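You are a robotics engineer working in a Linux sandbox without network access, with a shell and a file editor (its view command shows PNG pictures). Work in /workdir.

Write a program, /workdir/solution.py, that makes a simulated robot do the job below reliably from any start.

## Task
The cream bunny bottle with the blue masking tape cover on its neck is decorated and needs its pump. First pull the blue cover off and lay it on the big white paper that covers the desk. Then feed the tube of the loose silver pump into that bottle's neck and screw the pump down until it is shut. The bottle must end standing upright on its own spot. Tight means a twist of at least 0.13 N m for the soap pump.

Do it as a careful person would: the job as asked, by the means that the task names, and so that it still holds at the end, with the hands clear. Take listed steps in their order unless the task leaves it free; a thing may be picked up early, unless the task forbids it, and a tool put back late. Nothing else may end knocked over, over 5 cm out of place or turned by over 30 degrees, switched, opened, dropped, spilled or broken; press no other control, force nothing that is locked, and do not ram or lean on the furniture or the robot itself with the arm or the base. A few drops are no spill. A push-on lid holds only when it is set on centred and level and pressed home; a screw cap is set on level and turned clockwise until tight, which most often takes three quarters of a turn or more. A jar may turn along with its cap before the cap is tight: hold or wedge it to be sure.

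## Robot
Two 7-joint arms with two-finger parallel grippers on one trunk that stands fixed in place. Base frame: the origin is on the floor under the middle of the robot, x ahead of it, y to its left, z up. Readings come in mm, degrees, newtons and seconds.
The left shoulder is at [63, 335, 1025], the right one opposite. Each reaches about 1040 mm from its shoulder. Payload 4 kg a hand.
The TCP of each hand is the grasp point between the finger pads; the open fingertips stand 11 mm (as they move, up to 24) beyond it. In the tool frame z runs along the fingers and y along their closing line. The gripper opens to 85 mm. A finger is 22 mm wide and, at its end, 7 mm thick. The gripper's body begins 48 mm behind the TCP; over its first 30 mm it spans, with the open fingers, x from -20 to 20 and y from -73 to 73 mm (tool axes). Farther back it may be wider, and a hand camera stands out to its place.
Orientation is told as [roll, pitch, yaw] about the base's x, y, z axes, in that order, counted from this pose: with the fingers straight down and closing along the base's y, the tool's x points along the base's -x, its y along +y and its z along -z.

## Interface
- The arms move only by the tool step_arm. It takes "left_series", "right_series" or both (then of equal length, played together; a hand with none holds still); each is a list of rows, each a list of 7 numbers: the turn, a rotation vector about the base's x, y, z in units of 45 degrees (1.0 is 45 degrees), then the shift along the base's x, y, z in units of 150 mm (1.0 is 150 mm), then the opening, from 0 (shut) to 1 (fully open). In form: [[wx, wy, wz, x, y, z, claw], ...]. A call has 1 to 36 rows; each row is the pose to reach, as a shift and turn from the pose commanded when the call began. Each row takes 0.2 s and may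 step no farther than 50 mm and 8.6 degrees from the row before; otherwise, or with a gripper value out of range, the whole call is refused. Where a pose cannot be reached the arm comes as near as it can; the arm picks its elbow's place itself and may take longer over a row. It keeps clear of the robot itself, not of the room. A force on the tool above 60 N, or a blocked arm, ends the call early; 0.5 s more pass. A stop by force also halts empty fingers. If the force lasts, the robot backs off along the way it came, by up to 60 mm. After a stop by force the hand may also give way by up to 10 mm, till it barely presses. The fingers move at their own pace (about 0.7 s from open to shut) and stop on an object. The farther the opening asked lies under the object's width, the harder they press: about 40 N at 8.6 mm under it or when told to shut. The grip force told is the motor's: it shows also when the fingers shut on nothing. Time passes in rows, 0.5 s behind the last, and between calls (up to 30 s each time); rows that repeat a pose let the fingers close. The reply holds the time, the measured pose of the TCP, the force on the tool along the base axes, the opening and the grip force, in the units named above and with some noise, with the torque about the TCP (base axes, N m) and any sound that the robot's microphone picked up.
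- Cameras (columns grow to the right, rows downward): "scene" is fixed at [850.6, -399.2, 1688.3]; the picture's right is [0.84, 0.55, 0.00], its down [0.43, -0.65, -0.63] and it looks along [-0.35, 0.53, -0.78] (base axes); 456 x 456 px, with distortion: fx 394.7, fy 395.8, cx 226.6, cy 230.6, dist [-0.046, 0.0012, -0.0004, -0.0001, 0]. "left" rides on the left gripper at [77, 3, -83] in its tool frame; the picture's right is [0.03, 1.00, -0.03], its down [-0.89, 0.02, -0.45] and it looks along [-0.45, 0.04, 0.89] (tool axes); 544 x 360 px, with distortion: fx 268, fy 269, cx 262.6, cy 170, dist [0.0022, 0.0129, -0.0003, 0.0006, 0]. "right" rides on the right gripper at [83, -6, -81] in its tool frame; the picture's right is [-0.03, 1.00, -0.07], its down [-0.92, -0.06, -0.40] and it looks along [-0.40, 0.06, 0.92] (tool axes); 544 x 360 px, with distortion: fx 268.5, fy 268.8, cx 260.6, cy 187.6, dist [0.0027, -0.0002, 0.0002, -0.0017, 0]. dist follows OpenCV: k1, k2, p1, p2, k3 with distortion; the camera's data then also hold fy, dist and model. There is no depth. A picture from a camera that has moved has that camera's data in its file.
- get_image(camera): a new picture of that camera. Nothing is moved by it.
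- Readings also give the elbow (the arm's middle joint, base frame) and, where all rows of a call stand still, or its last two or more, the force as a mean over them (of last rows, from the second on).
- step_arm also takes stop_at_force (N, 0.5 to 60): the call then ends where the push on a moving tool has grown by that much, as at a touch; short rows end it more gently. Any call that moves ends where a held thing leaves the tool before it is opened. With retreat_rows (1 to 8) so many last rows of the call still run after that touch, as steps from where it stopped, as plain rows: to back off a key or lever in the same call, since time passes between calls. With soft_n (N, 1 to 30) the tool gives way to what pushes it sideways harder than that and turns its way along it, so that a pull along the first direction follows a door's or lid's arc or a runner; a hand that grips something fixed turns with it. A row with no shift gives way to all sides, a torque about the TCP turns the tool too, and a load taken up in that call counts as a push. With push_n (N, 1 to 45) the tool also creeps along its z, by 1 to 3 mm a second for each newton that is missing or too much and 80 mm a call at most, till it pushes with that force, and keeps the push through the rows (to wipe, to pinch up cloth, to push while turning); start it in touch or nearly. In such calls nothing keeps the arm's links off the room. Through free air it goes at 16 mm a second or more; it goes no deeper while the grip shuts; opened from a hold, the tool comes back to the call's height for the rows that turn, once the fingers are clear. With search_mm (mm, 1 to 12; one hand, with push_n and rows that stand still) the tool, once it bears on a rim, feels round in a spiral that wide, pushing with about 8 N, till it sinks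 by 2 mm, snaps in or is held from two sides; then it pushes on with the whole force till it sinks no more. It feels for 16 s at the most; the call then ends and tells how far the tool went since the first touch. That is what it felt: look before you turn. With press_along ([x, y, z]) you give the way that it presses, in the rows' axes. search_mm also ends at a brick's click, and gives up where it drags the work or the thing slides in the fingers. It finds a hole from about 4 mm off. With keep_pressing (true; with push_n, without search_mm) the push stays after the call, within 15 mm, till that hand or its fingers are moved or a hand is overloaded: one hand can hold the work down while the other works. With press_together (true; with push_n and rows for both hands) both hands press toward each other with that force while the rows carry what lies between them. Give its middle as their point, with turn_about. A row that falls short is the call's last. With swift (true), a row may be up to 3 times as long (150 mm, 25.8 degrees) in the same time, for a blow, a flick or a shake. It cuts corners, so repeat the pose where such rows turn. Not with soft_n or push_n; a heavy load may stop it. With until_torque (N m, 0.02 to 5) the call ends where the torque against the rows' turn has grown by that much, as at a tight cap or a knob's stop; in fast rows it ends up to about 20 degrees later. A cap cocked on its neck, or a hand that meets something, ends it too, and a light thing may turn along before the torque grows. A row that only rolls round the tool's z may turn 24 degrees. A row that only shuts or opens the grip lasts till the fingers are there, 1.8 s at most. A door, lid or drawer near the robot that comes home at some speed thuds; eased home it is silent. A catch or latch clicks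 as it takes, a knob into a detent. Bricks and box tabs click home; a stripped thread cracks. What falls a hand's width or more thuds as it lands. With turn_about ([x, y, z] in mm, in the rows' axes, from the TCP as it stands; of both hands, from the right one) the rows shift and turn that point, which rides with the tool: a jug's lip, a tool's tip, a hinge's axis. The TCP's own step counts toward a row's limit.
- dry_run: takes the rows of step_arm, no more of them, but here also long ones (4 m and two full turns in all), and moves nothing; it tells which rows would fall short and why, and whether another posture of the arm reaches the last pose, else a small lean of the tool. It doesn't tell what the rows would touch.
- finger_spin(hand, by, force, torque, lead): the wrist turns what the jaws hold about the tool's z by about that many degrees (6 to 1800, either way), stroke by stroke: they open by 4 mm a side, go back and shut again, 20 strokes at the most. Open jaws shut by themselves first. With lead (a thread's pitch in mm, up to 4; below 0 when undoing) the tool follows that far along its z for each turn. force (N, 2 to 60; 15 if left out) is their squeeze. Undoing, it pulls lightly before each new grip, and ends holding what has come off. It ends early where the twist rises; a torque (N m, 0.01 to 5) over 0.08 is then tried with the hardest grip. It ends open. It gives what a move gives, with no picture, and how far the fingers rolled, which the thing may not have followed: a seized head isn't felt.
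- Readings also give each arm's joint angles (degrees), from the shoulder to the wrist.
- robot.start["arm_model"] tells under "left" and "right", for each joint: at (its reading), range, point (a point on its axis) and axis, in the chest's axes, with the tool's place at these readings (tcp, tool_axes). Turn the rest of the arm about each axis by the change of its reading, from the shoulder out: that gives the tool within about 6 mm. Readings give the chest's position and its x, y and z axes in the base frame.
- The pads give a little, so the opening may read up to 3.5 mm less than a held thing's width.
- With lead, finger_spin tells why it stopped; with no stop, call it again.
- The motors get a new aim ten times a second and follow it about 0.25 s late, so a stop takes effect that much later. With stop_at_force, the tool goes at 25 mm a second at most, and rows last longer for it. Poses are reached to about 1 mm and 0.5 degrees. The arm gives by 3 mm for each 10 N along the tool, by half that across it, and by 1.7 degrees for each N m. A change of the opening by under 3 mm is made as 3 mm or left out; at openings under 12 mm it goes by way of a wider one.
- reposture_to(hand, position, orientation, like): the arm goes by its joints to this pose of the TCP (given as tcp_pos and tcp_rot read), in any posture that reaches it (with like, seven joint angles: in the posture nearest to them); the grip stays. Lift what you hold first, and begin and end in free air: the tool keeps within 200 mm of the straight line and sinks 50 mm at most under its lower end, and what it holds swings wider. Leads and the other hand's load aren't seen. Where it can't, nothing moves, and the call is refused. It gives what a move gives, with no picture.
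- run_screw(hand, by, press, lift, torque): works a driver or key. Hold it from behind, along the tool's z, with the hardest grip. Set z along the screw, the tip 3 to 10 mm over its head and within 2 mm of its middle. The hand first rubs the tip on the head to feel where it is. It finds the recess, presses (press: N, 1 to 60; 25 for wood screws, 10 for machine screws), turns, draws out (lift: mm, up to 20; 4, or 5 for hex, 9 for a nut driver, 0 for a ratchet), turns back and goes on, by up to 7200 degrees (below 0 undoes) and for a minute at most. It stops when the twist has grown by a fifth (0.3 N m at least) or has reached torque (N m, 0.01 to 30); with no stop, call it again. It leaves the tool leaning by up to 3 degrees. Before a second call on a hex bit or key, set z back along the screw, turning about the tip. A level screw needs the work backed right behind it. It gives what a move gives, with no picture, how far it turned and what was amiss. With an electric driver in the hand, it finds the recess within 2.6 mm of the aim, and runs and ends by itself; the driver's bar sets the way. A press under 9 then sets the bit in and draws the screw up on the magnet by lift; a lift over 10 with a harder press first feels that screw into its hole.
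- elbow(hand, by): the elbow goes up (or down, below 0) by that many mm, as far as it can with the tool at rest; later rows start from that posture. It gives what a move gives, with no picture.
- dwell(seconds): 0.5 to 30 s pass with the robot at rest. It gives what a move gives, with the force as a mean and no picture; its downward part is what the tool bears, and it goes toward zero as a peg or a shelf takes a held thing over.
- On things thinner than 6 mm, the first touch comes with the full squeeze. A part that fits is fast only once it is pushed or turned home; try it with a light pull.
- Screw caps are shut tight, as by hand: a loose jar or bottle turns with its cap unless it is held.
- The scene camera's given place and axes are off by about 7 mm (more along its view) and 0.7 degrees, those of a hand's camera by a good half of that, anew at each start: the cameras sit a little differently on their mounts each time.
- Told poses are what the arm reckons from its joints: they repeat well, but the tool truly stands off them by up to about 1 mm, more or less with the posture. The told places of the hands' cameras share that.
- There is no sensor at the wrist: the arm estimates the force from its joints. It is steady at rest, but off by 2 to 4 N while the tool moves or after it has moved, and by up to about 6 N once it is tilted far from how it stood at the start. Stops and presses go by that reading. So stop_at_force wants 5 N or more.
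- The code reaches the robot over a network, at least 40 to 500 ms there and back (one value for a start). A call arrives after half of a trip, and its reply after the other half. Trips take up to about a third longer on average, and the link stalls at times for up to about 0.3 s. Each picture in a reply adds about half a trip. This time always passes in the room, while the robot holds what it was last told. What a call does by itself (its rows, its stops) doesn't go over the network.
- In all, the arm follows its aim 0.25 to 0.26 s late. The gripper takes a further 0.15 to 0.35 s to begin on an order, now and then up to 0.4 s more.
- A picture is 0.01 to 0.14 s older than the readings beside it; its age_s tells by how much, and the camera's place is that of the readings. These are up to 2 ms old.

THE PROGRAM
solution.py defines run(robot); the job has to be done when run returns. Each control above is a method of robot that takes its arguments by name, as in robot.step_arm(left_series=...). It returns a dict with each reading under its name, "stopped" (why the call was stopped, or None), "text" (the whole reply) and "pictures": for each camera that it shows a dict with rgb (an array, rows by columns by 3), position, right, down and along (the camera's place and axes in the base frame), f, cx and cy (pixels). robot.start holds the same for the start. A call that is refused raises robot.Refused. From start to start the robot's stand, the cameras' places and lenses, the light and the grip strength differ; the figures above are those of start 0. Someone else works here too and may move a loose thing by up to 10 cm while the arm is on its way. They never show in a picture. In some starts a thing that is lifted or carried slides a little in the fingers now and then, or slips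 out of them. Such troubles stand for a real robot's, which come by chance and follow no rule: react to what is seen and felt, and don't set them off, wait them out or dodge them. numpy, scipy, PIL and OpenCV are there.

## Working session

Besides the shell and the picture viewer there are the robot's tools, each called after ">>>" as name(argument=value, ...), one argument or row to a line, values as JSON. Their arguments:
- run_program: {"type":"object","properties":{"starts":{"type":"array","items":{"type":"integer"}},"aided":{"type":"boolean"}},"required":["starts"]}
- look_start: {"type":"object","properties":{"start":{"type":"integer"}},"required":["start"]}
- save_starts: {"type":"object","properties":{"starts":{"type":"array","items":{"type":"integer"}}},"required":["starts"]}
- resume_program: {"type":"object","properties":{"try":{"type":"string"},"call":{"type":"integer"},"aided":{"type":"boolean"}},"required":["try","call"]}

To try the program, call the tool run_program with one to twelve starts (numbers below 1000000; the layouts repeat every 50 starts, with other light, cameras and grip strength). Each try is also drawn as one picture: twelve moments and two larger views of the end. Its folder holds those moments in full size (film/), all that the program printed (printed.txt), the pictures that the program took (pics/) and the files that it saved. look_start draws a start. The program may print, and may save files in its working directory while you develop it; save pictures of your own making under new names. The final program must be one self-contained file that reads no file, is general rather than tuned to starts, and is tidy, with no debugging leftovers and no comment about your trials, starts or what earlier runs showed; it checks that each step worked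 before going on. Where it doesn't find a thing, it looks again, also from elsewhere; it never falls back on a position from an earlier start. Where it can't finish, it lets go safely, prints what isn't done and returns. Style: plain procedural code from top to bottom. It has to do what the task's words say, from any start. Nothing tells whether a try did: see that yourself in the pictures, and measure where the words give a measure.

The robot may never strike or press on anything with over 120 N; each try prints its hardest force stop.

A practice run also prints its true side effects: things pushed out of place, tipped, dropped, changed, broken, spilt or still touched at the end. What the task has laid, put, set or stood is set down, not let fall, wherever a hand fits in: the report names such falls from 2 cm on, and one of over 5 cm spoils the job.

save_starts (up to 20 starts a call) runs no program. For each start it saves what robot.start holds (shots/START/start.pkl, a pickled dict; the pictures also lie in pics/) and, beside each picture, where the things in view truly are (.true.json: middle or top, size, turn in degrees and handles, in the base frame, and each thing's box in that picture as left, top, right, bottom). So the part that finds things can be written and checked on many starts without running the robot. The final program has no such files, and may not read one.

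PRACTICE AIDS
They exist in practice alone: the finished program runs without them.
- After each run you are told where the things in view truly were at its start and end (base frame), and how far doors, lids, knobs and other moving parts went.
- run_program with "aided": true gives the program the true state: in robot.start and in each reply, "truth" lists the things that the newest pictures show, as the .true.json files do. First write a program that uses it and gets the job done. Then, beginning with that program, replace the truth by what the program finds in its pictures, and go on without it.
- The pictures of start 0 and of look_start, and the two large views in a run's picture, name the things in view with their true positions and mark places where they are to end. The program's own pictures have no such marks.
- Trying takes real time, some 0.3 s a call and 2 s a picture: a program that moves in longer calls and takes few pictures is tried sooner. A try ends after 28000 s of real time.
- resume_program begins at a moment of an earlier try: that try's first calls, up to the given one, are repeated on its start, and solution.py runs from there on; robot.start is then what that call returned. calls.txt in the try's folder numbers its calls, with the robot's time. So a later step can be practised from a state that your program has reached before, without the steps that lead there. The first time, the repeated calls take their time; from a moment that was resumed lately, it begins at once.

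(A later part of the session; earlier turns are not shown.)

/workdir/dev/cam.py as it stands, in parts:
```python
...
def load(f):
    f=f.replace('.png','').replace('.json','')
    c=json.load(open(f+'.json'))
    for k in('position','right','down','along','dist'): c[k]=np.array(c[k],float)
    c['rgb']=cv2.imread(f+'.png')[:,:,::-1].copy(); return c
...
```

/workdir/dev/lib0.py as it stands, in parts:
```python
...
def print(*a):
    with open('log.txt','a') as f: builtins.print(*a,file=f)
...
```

View /workdir/dev/t.png

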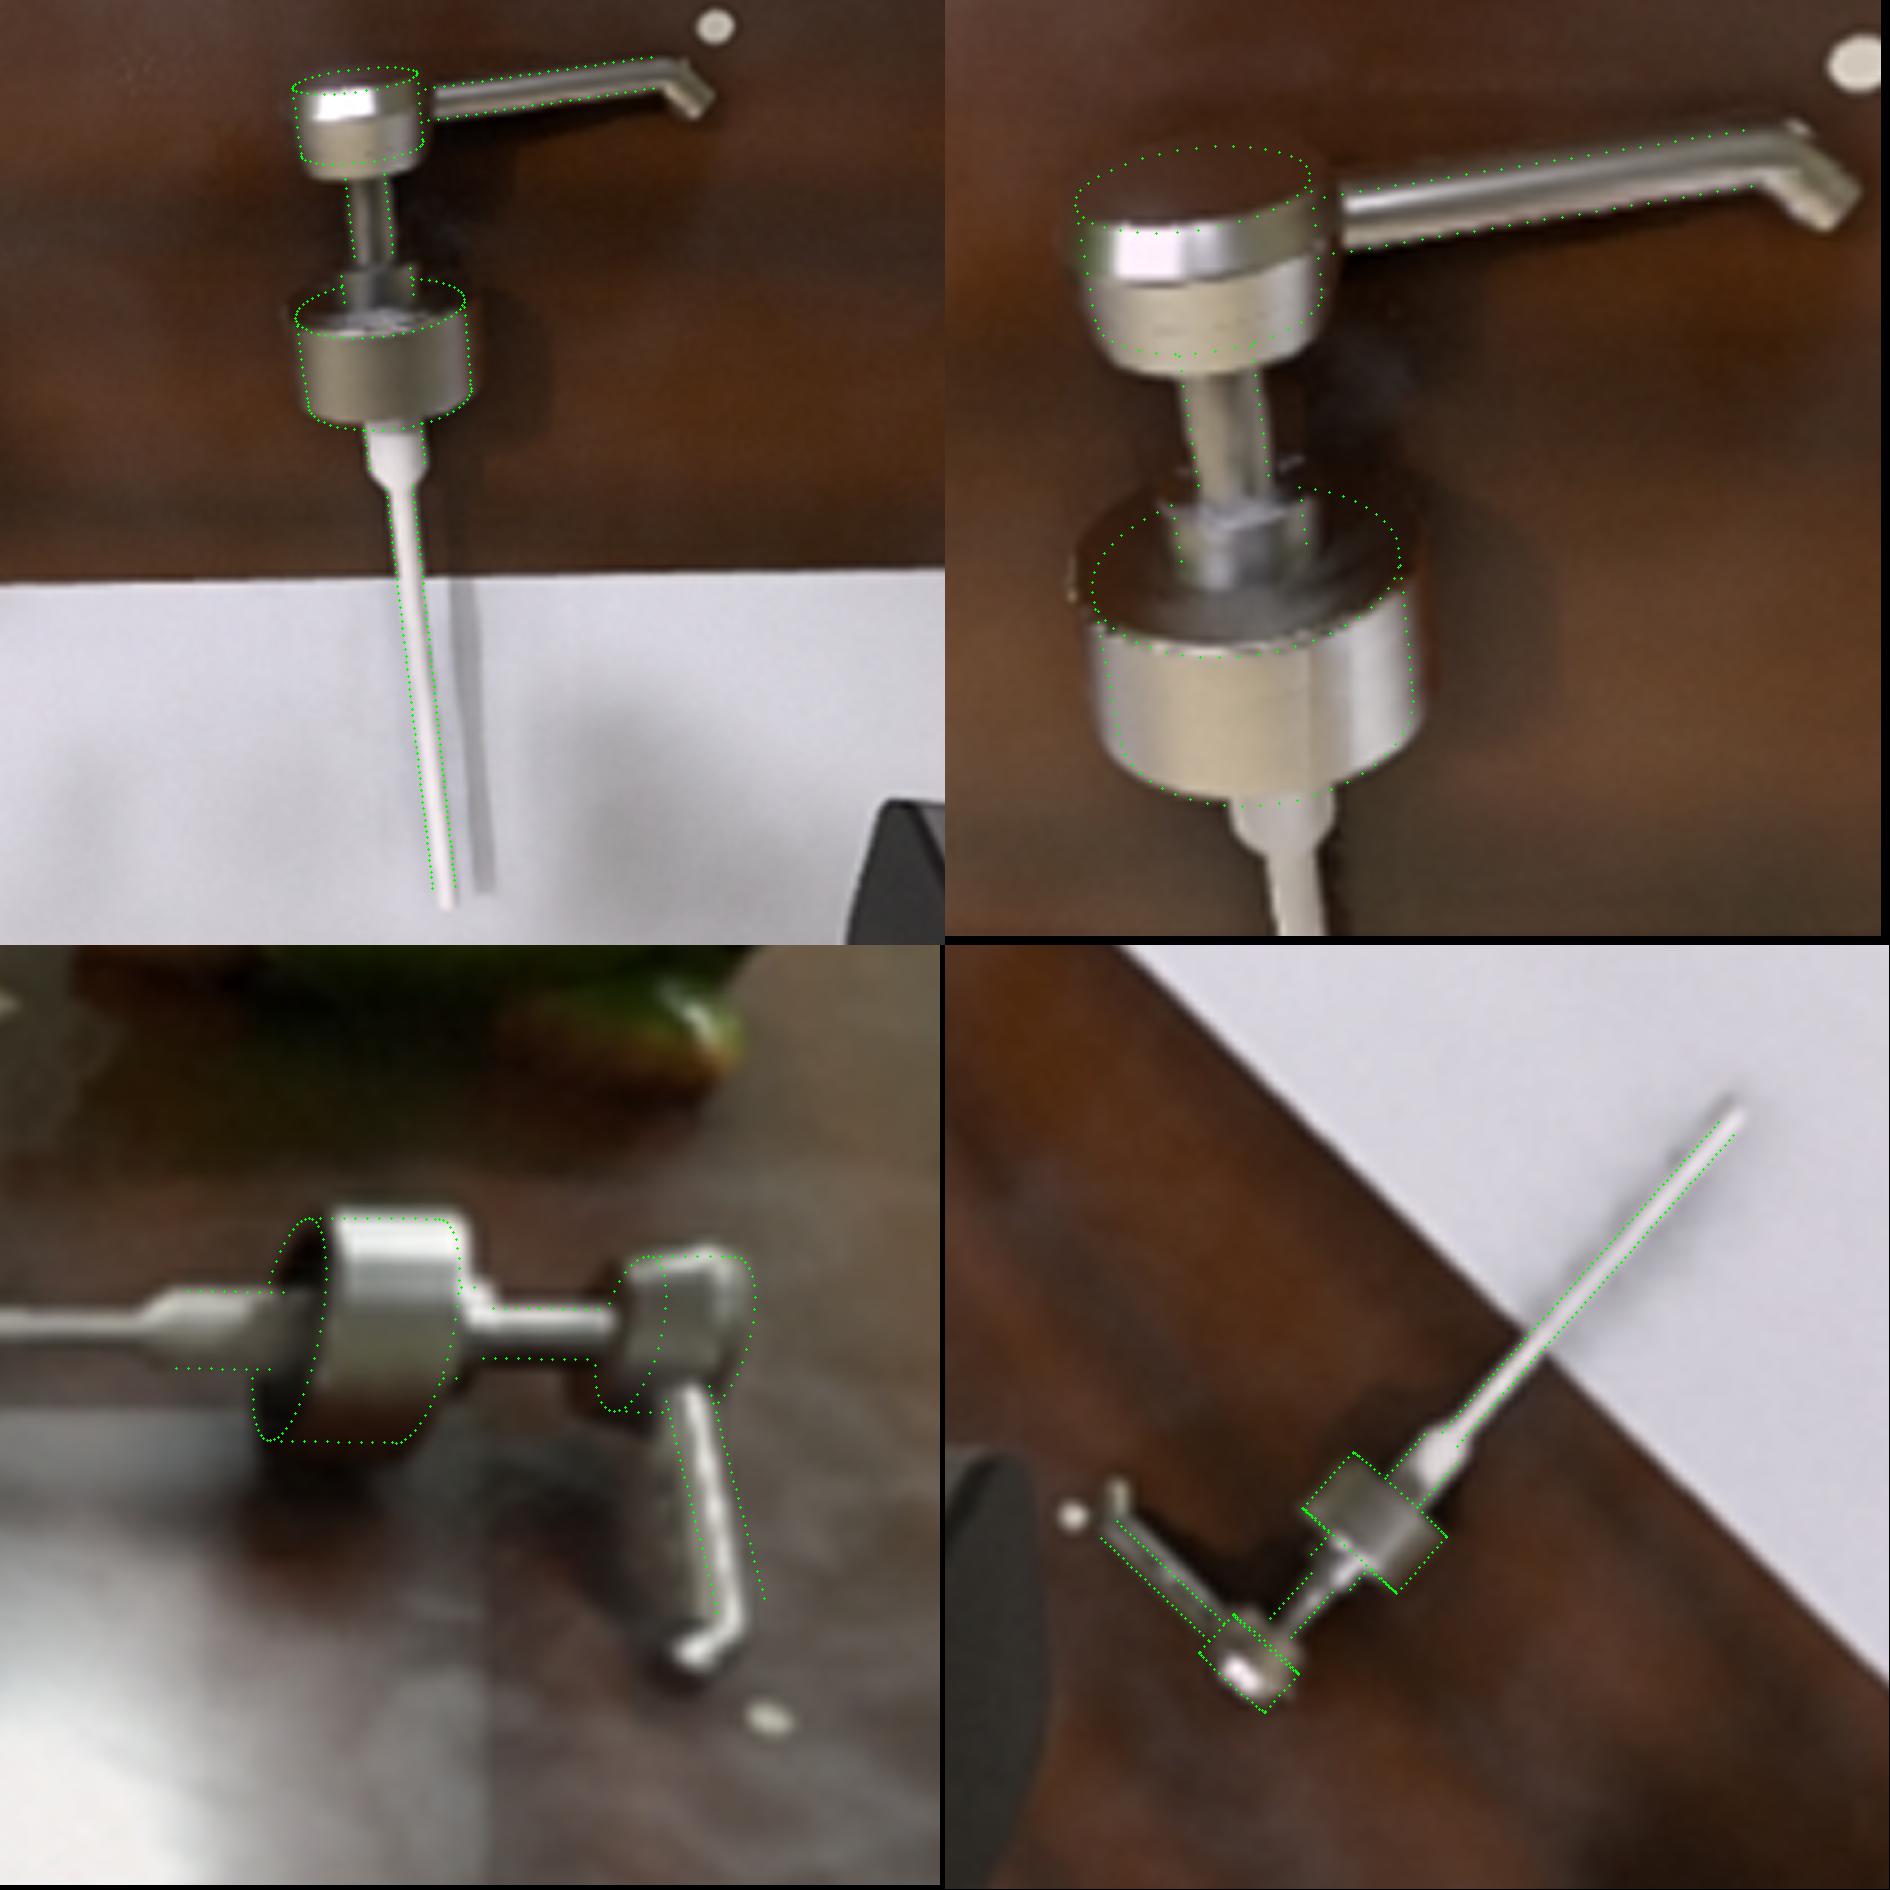

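```bash
cd /workdir && python3 - <<'E'
import pickle,numpy as np,glob
from scipy.spatial.transform import Rotation as Rot
np.set_printoptions(precision=2,suppress=True,linewidth=200)
s=pickle.load(open('shots/0/start.pkl','rb'))
print([k for k in s]); print(s['arm_model']['right']); print(s['arm_model']['left']['axis'],s['arm_model']['left']['range'])
for h in('left','right'):
    A=[]
    for f in glob.glob('shots/*/start.pkl'):
        s=pickle.load(open(f,'rb')); p=s['pictures'][h]; R=Rot.from_euler('xyz',s[h+'_tcp_rot'],degrees=True).as_matrix()@np.diag([-1,1,-1])
        al=np.array(p['along'])@R; tilt=np.degrees(np.arctan2(-al[0],al[2]))
        A.append([*((np.array(p['position'])-s[h+'_tcp_pos'])@R),tilt,p['f'],p['cy'],tilt+np.degrees(np.arctan((360-p['cy'])/p['f'])),tilt-np.degrees(np.arctan(p['cy']/p['f'])),*s[h+'_tcp_pos'],*s['chest position'],s['chest axes'][0][1]*100])
    A=np.array(A); print(h);print(A.min(0));print(A.mean(0));print(A.max(0))
E
cat dev/e4.py | head -70; cut -c1-260 runs/010_start45/log.txt | head -40
```

```text
['stopped', 'text', 't', 'left_tcp_pos', 'left_tcp_rot', 'left_force', 'left_wrist_torque', 'left_finger_gap', 'left_gripper_force', 'left_joint angles', 'left_elbow', 'right_tcp_pos', 'right_tcp_rot', 'right_force', 'right_wrist_torque', 'right_finger_gap', 'right_gripper_force', 'right_joint angles', 'right_elbow', 'chest position', 'chest axes', 'pictures', 'arm_model']
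{'at': [28.65, 4.35, -3.78, 72.17, 0.28, 103.51, 147.69], 'range': [[-175.0, 175.0], [-126.0, 126.0], [-175.0, 175.0], [2.0, 145.0], [-175.0, 175.0], [-117.0, 117.0], [-175.0, 175.0]], 'point': [[60.0, -330.0, -128.4], [62.6, -334.7, 0.0], [79.6, -332.7, 209.8], [90.2, -319.6, 419.6], [258.0, -205.8, 468.2], [344.9, -150.5, 492.9], [344.8, -150.4, 325.5]], 'axis': [[0.0, 0.0, 1.0], [-0.4794, 0.8776, 0.0], [-0.0665, -0.0363, -0.9971], [-0.5361, 0.8441, 0.005], [-0.8215, -0.5203, -0.2332], [-0.5351, 0.8448, 0.0002], [0.0004, 0.0, 1.0]], 'slides': [False, False, False, False, False, False, False], 'tcp': [344.7, -150.4, 183.4], 'tool_axes': [[-1.0, -0.0007, 0.0004], [-0.0007, 1.0, 0.0], [-0.0004, 0.0, -1.0]]}
[[0.0, 0.0, -1.0], [0.4812, 0.8766, 0.0], [0.025, -0.0137, 0.9996], [0.5052, 0.863, -0.0008], [0.8518, -0.4985, 0.1611], [0.5051, 0.863, -0.0001], [-0.0003, 0.0001, -1.0]] [[-175.0, 175.0], [-126.0, 126.0], [-175.0, 175.0], [2.0, 145.0], [-175.0, 175.0], [-117.0, 117.0], [-175.0, 175.0]]
left
[  74.5    -5.91  -84.6    20.52  237.4   169.2    51.57  -14.91  334.7   105.4   983.9    -0.2    -0.3  1024.5    -0.05]
[  80.62   -0.19  -80.58   25.54  266.42  179.51   59.74   -8.5   435.79  199.79 1098.66    0.      0.   1024.79    0.  ]
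[  86.1     5.9   -77.4    30.11  301.7   190.8    66.64   -2.16  546.5   352.6  1186.4     0.2     0.2  1025.      0.05]
right
[  74.1    -5.6   -82.8    20.7   235.4   169.2    52.5   -16.38  325.6  -283.7   981.9    -0.2    -0.3  1024.5    -0.05]
[  80.43    0.84  -79.13   25.92  272.63  179.72   59.48   -7.57  435.86 -178.24 1092.47    0.      0.   1024.79    0.  ]
[  85.2     6.3   -75.8    30.36  312.4   190.6    66.51    0.5   517.1   -93.4  1208.3     0.2     0.2  1025.      0.05]
def run(robot):
    init(robot); print('arm_model' in robot.start)
    b=np.array([773,106.5]); z0,z1=799.5,958.5; s=(z1-z0)/145
    B=lambda z:np.array([b[0],b[1],z0+z])
    UP=np.array([0,0,1.])
    RI=frame(aim(45,20),UP)
    top=B(145*s)-RI[:,2]*14
    p=top+UP*(120*s+40)-aim(45,0)*100
    R1=frame(aim(45,20),-UP)
    move('right',p,R1); show('right')
    for a in (-90,-180):
        move('right',p,R1@Rot.from_euler('z',-a,degrees=True).as_matrix()); show('right')
    pic('right'); pic('scene'); tr('p','l')
    move('right',top+UP*(120*s+10)); show('right'); pic('right'); pic('scene'); tr('p','l','b')
    move('right',top+UP*30,stop_at_force=6); show('right'); pic('right'); tr('p','l','b')
    r=move('right',top-UP*10,stop_at_force=6); show('right'); pic('right'); pic('scene'); tr('p','l','b'); print(r['text'])
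    p [762.0, 102.0, 905.0] 61.0 14
    l [792.0, 105.0, 998.0] -0.0 [-0.22, -0.08, -0.97]
    b [773.0, 106.0, 879.0] -88.0 0
 right 82.7 [764.3, 98.0, 968.0] [0.7, 70.2, -134.2] F [1.2, -0.6, -2.2] M [0.31, -0.37, 0.23] gap 44.6 0.0 q [-4.9, 66.4, -59.5, 83.4, -19.6, -19.3, 72.3]
shut right 87.7 [766.7, 94.3, 969.0] [-0.6, 69.7, -120.5] F [0.2, -2.3, -2.7] M [0.34, -0.44, 0.28] gap 36.7 38.5 q [-9.2, 70.4, -62.2, 72.8, -12.6, 6.1, 76.1]
0 right 91.3 [759.6, 103.3, 968.3] [-0.7, 69.8, -170.6] F [-0.8, -1.7, -0.9] M [0.16, -0.7, -0.05] gap 36.7 38.2 q [18.2, 62.9, -50.0, 79.3, -47.5, -60.9, 67.6]
    L [-2.0, 1.5, 5.4] [0.55, 0.37, 0.24]
    p [764.0, 112.0, 904.0] 11.0 13
    b [774.0, 106.0, 879.0] -88.0 0
    p [772.0, 101.0, 899.0] 19.0 6
shut right 98.4 [766.5, 94.7, 962.9] [0.0, 69.5, -120.2] F [0.7, -1.5, -2.9] M [0.46, -0.32, 0.23] gap 34.9 38.7 q [-9.1, 70.9, -62.3, 73.1, -10.0, 5.2, 74.0]
1 right 101.5 [759.8, 103.3, 962.7] [-0.1, 69.7, -170.0] F [-0.3, -1.4, -1.2] M [0.15, -0.8, 0.09] gap 34.9 39.2 q [18.6, 63.1, -49.2, 79.3, -47.4, -60.6, 67.0]
    L [-2.9, 0.2, 3.9] [0.23, 0.2, 0.38]
    p [774.0, 105.0, 898.0] -27.0 1
    b [774.0, 105.0, 879.0] -88.0 1
    p [774.0, 105.0, 898.0] 4.0 1
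shut right 108.9 [766.7, 94.2, 961.4] [0.1, 69.8, -119.9] F [0.9, -0.5, -1.7] M [1.03, -0.28, 0.04] gap 34.9 39.2 q [-9.4, 71.6, -63.1, 73.1, -7.6, 5.2, 72.6]
2 right 112.0 [760.1, 103.1, 961.1] [-0.5, 69.7, -170.5] F [0.3, -2.9, -1.8] M [0.02, -0.43, 0.24] gap 34.9 38.4 q [19.3, 62.5, -47.3, 79.4, -47.9, -59.8, 65.6]
    L [-2.0, 1.0, 5.1] [0.67, 0.23, 0.25]
    p [774.0, 105.0, 898.0] -45.0 1
    b [774.0, 105.0, 879.0] -88.0 1
    p [774.0, 104.0, 898.0] 4.0 1
shut right 119.5 [766.8, 94.1, 962.0] [-0.3, 69.9, -120.4] F [0.2, -2.3, -2.5] M [0.38, -0.52, 0.1] gap 34.9 38.9 q [-9.5, 71.8, -63.5, 73.0, -5.2, 5.2, 70.3]
3 right 122.6 [760.7, 103.1, 961.8] [-0.5, 69.7, -170.4] F [3.3, -2.4, -0.4] M [0.24, -0.44, -0.02] gap 34.9 38.8 q [19.7, 62.0, -46.2, 79.3, -48.4, -59.1, 65.1]
    L [-2.3, 2.8, 3.1] [0.59, 0.08, 0.06]
    p [774.0, 105.0, 898.0] -45.0 1
    b [774.0, 105.0, 879.0] -88.0 1
    p [774.0, 104.0, 898.0] 5.0 1
shut right 129.6 [766.9, 93.9, 962.0] [0.3, 70.0, -119.7] F [0.1, -1.1, -2.9] M [0.34, -0.45, 0.05] gap 34.9 38.5 q [-9.7, 72.0, -63.8, 73.1, -3.9, 5.1, 69.6]
4 right 132.7 [760.7, 102.8, 961.8] [-0.4, 69.8, -170.5] F [3.1, -3.5, 0.8] M [0.1, -0.38, 0.12] gap 34.9 38.8 q [21.1, 60.8, -42.9, 79.3, -49.7, -57.5, 63.4]
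    L [-2.8, 1.4, 2.8] [0.42, 0.08, 0.32]
    p [774.0, 105.0, 898.0] -45.0 1
    b [774.0, 105.0, 879.0] -88.0 1
    p [774.0, 104.0, 898.0] 4.0 1
shut right 140.4 [766.5, 93.7, 962.2] [0.0, 70.0, -120.4] F [2.3, -3.6, -0.1] M [0.33, -0.43, 0.16] gap 34.9 38.5 q [-9.7, 71.9, -63.9, 73.5, -0.8, 4.4, 66.2]
5 right 143.5 [760.5, 103.2, 961.7] [-0.5, 69.8, -170.6] F [3.5, -2.2, -0.6] M [0.22, -0.52, -0.18] gap 34.9 38.7 q [22.2, 59.9, -40.3, 79.3, -50.7, -56.2, 62.1]
    L [-3.1, 2.2, 3.5] [0.7, 0.09, 0.13]
    p [773.0, 105.0, 898.0] -45.0 1
    b [773.0, 105.0, 879.0] -88.0 1
    p [774.0, 104.0, 898.0] 3.0 1
```

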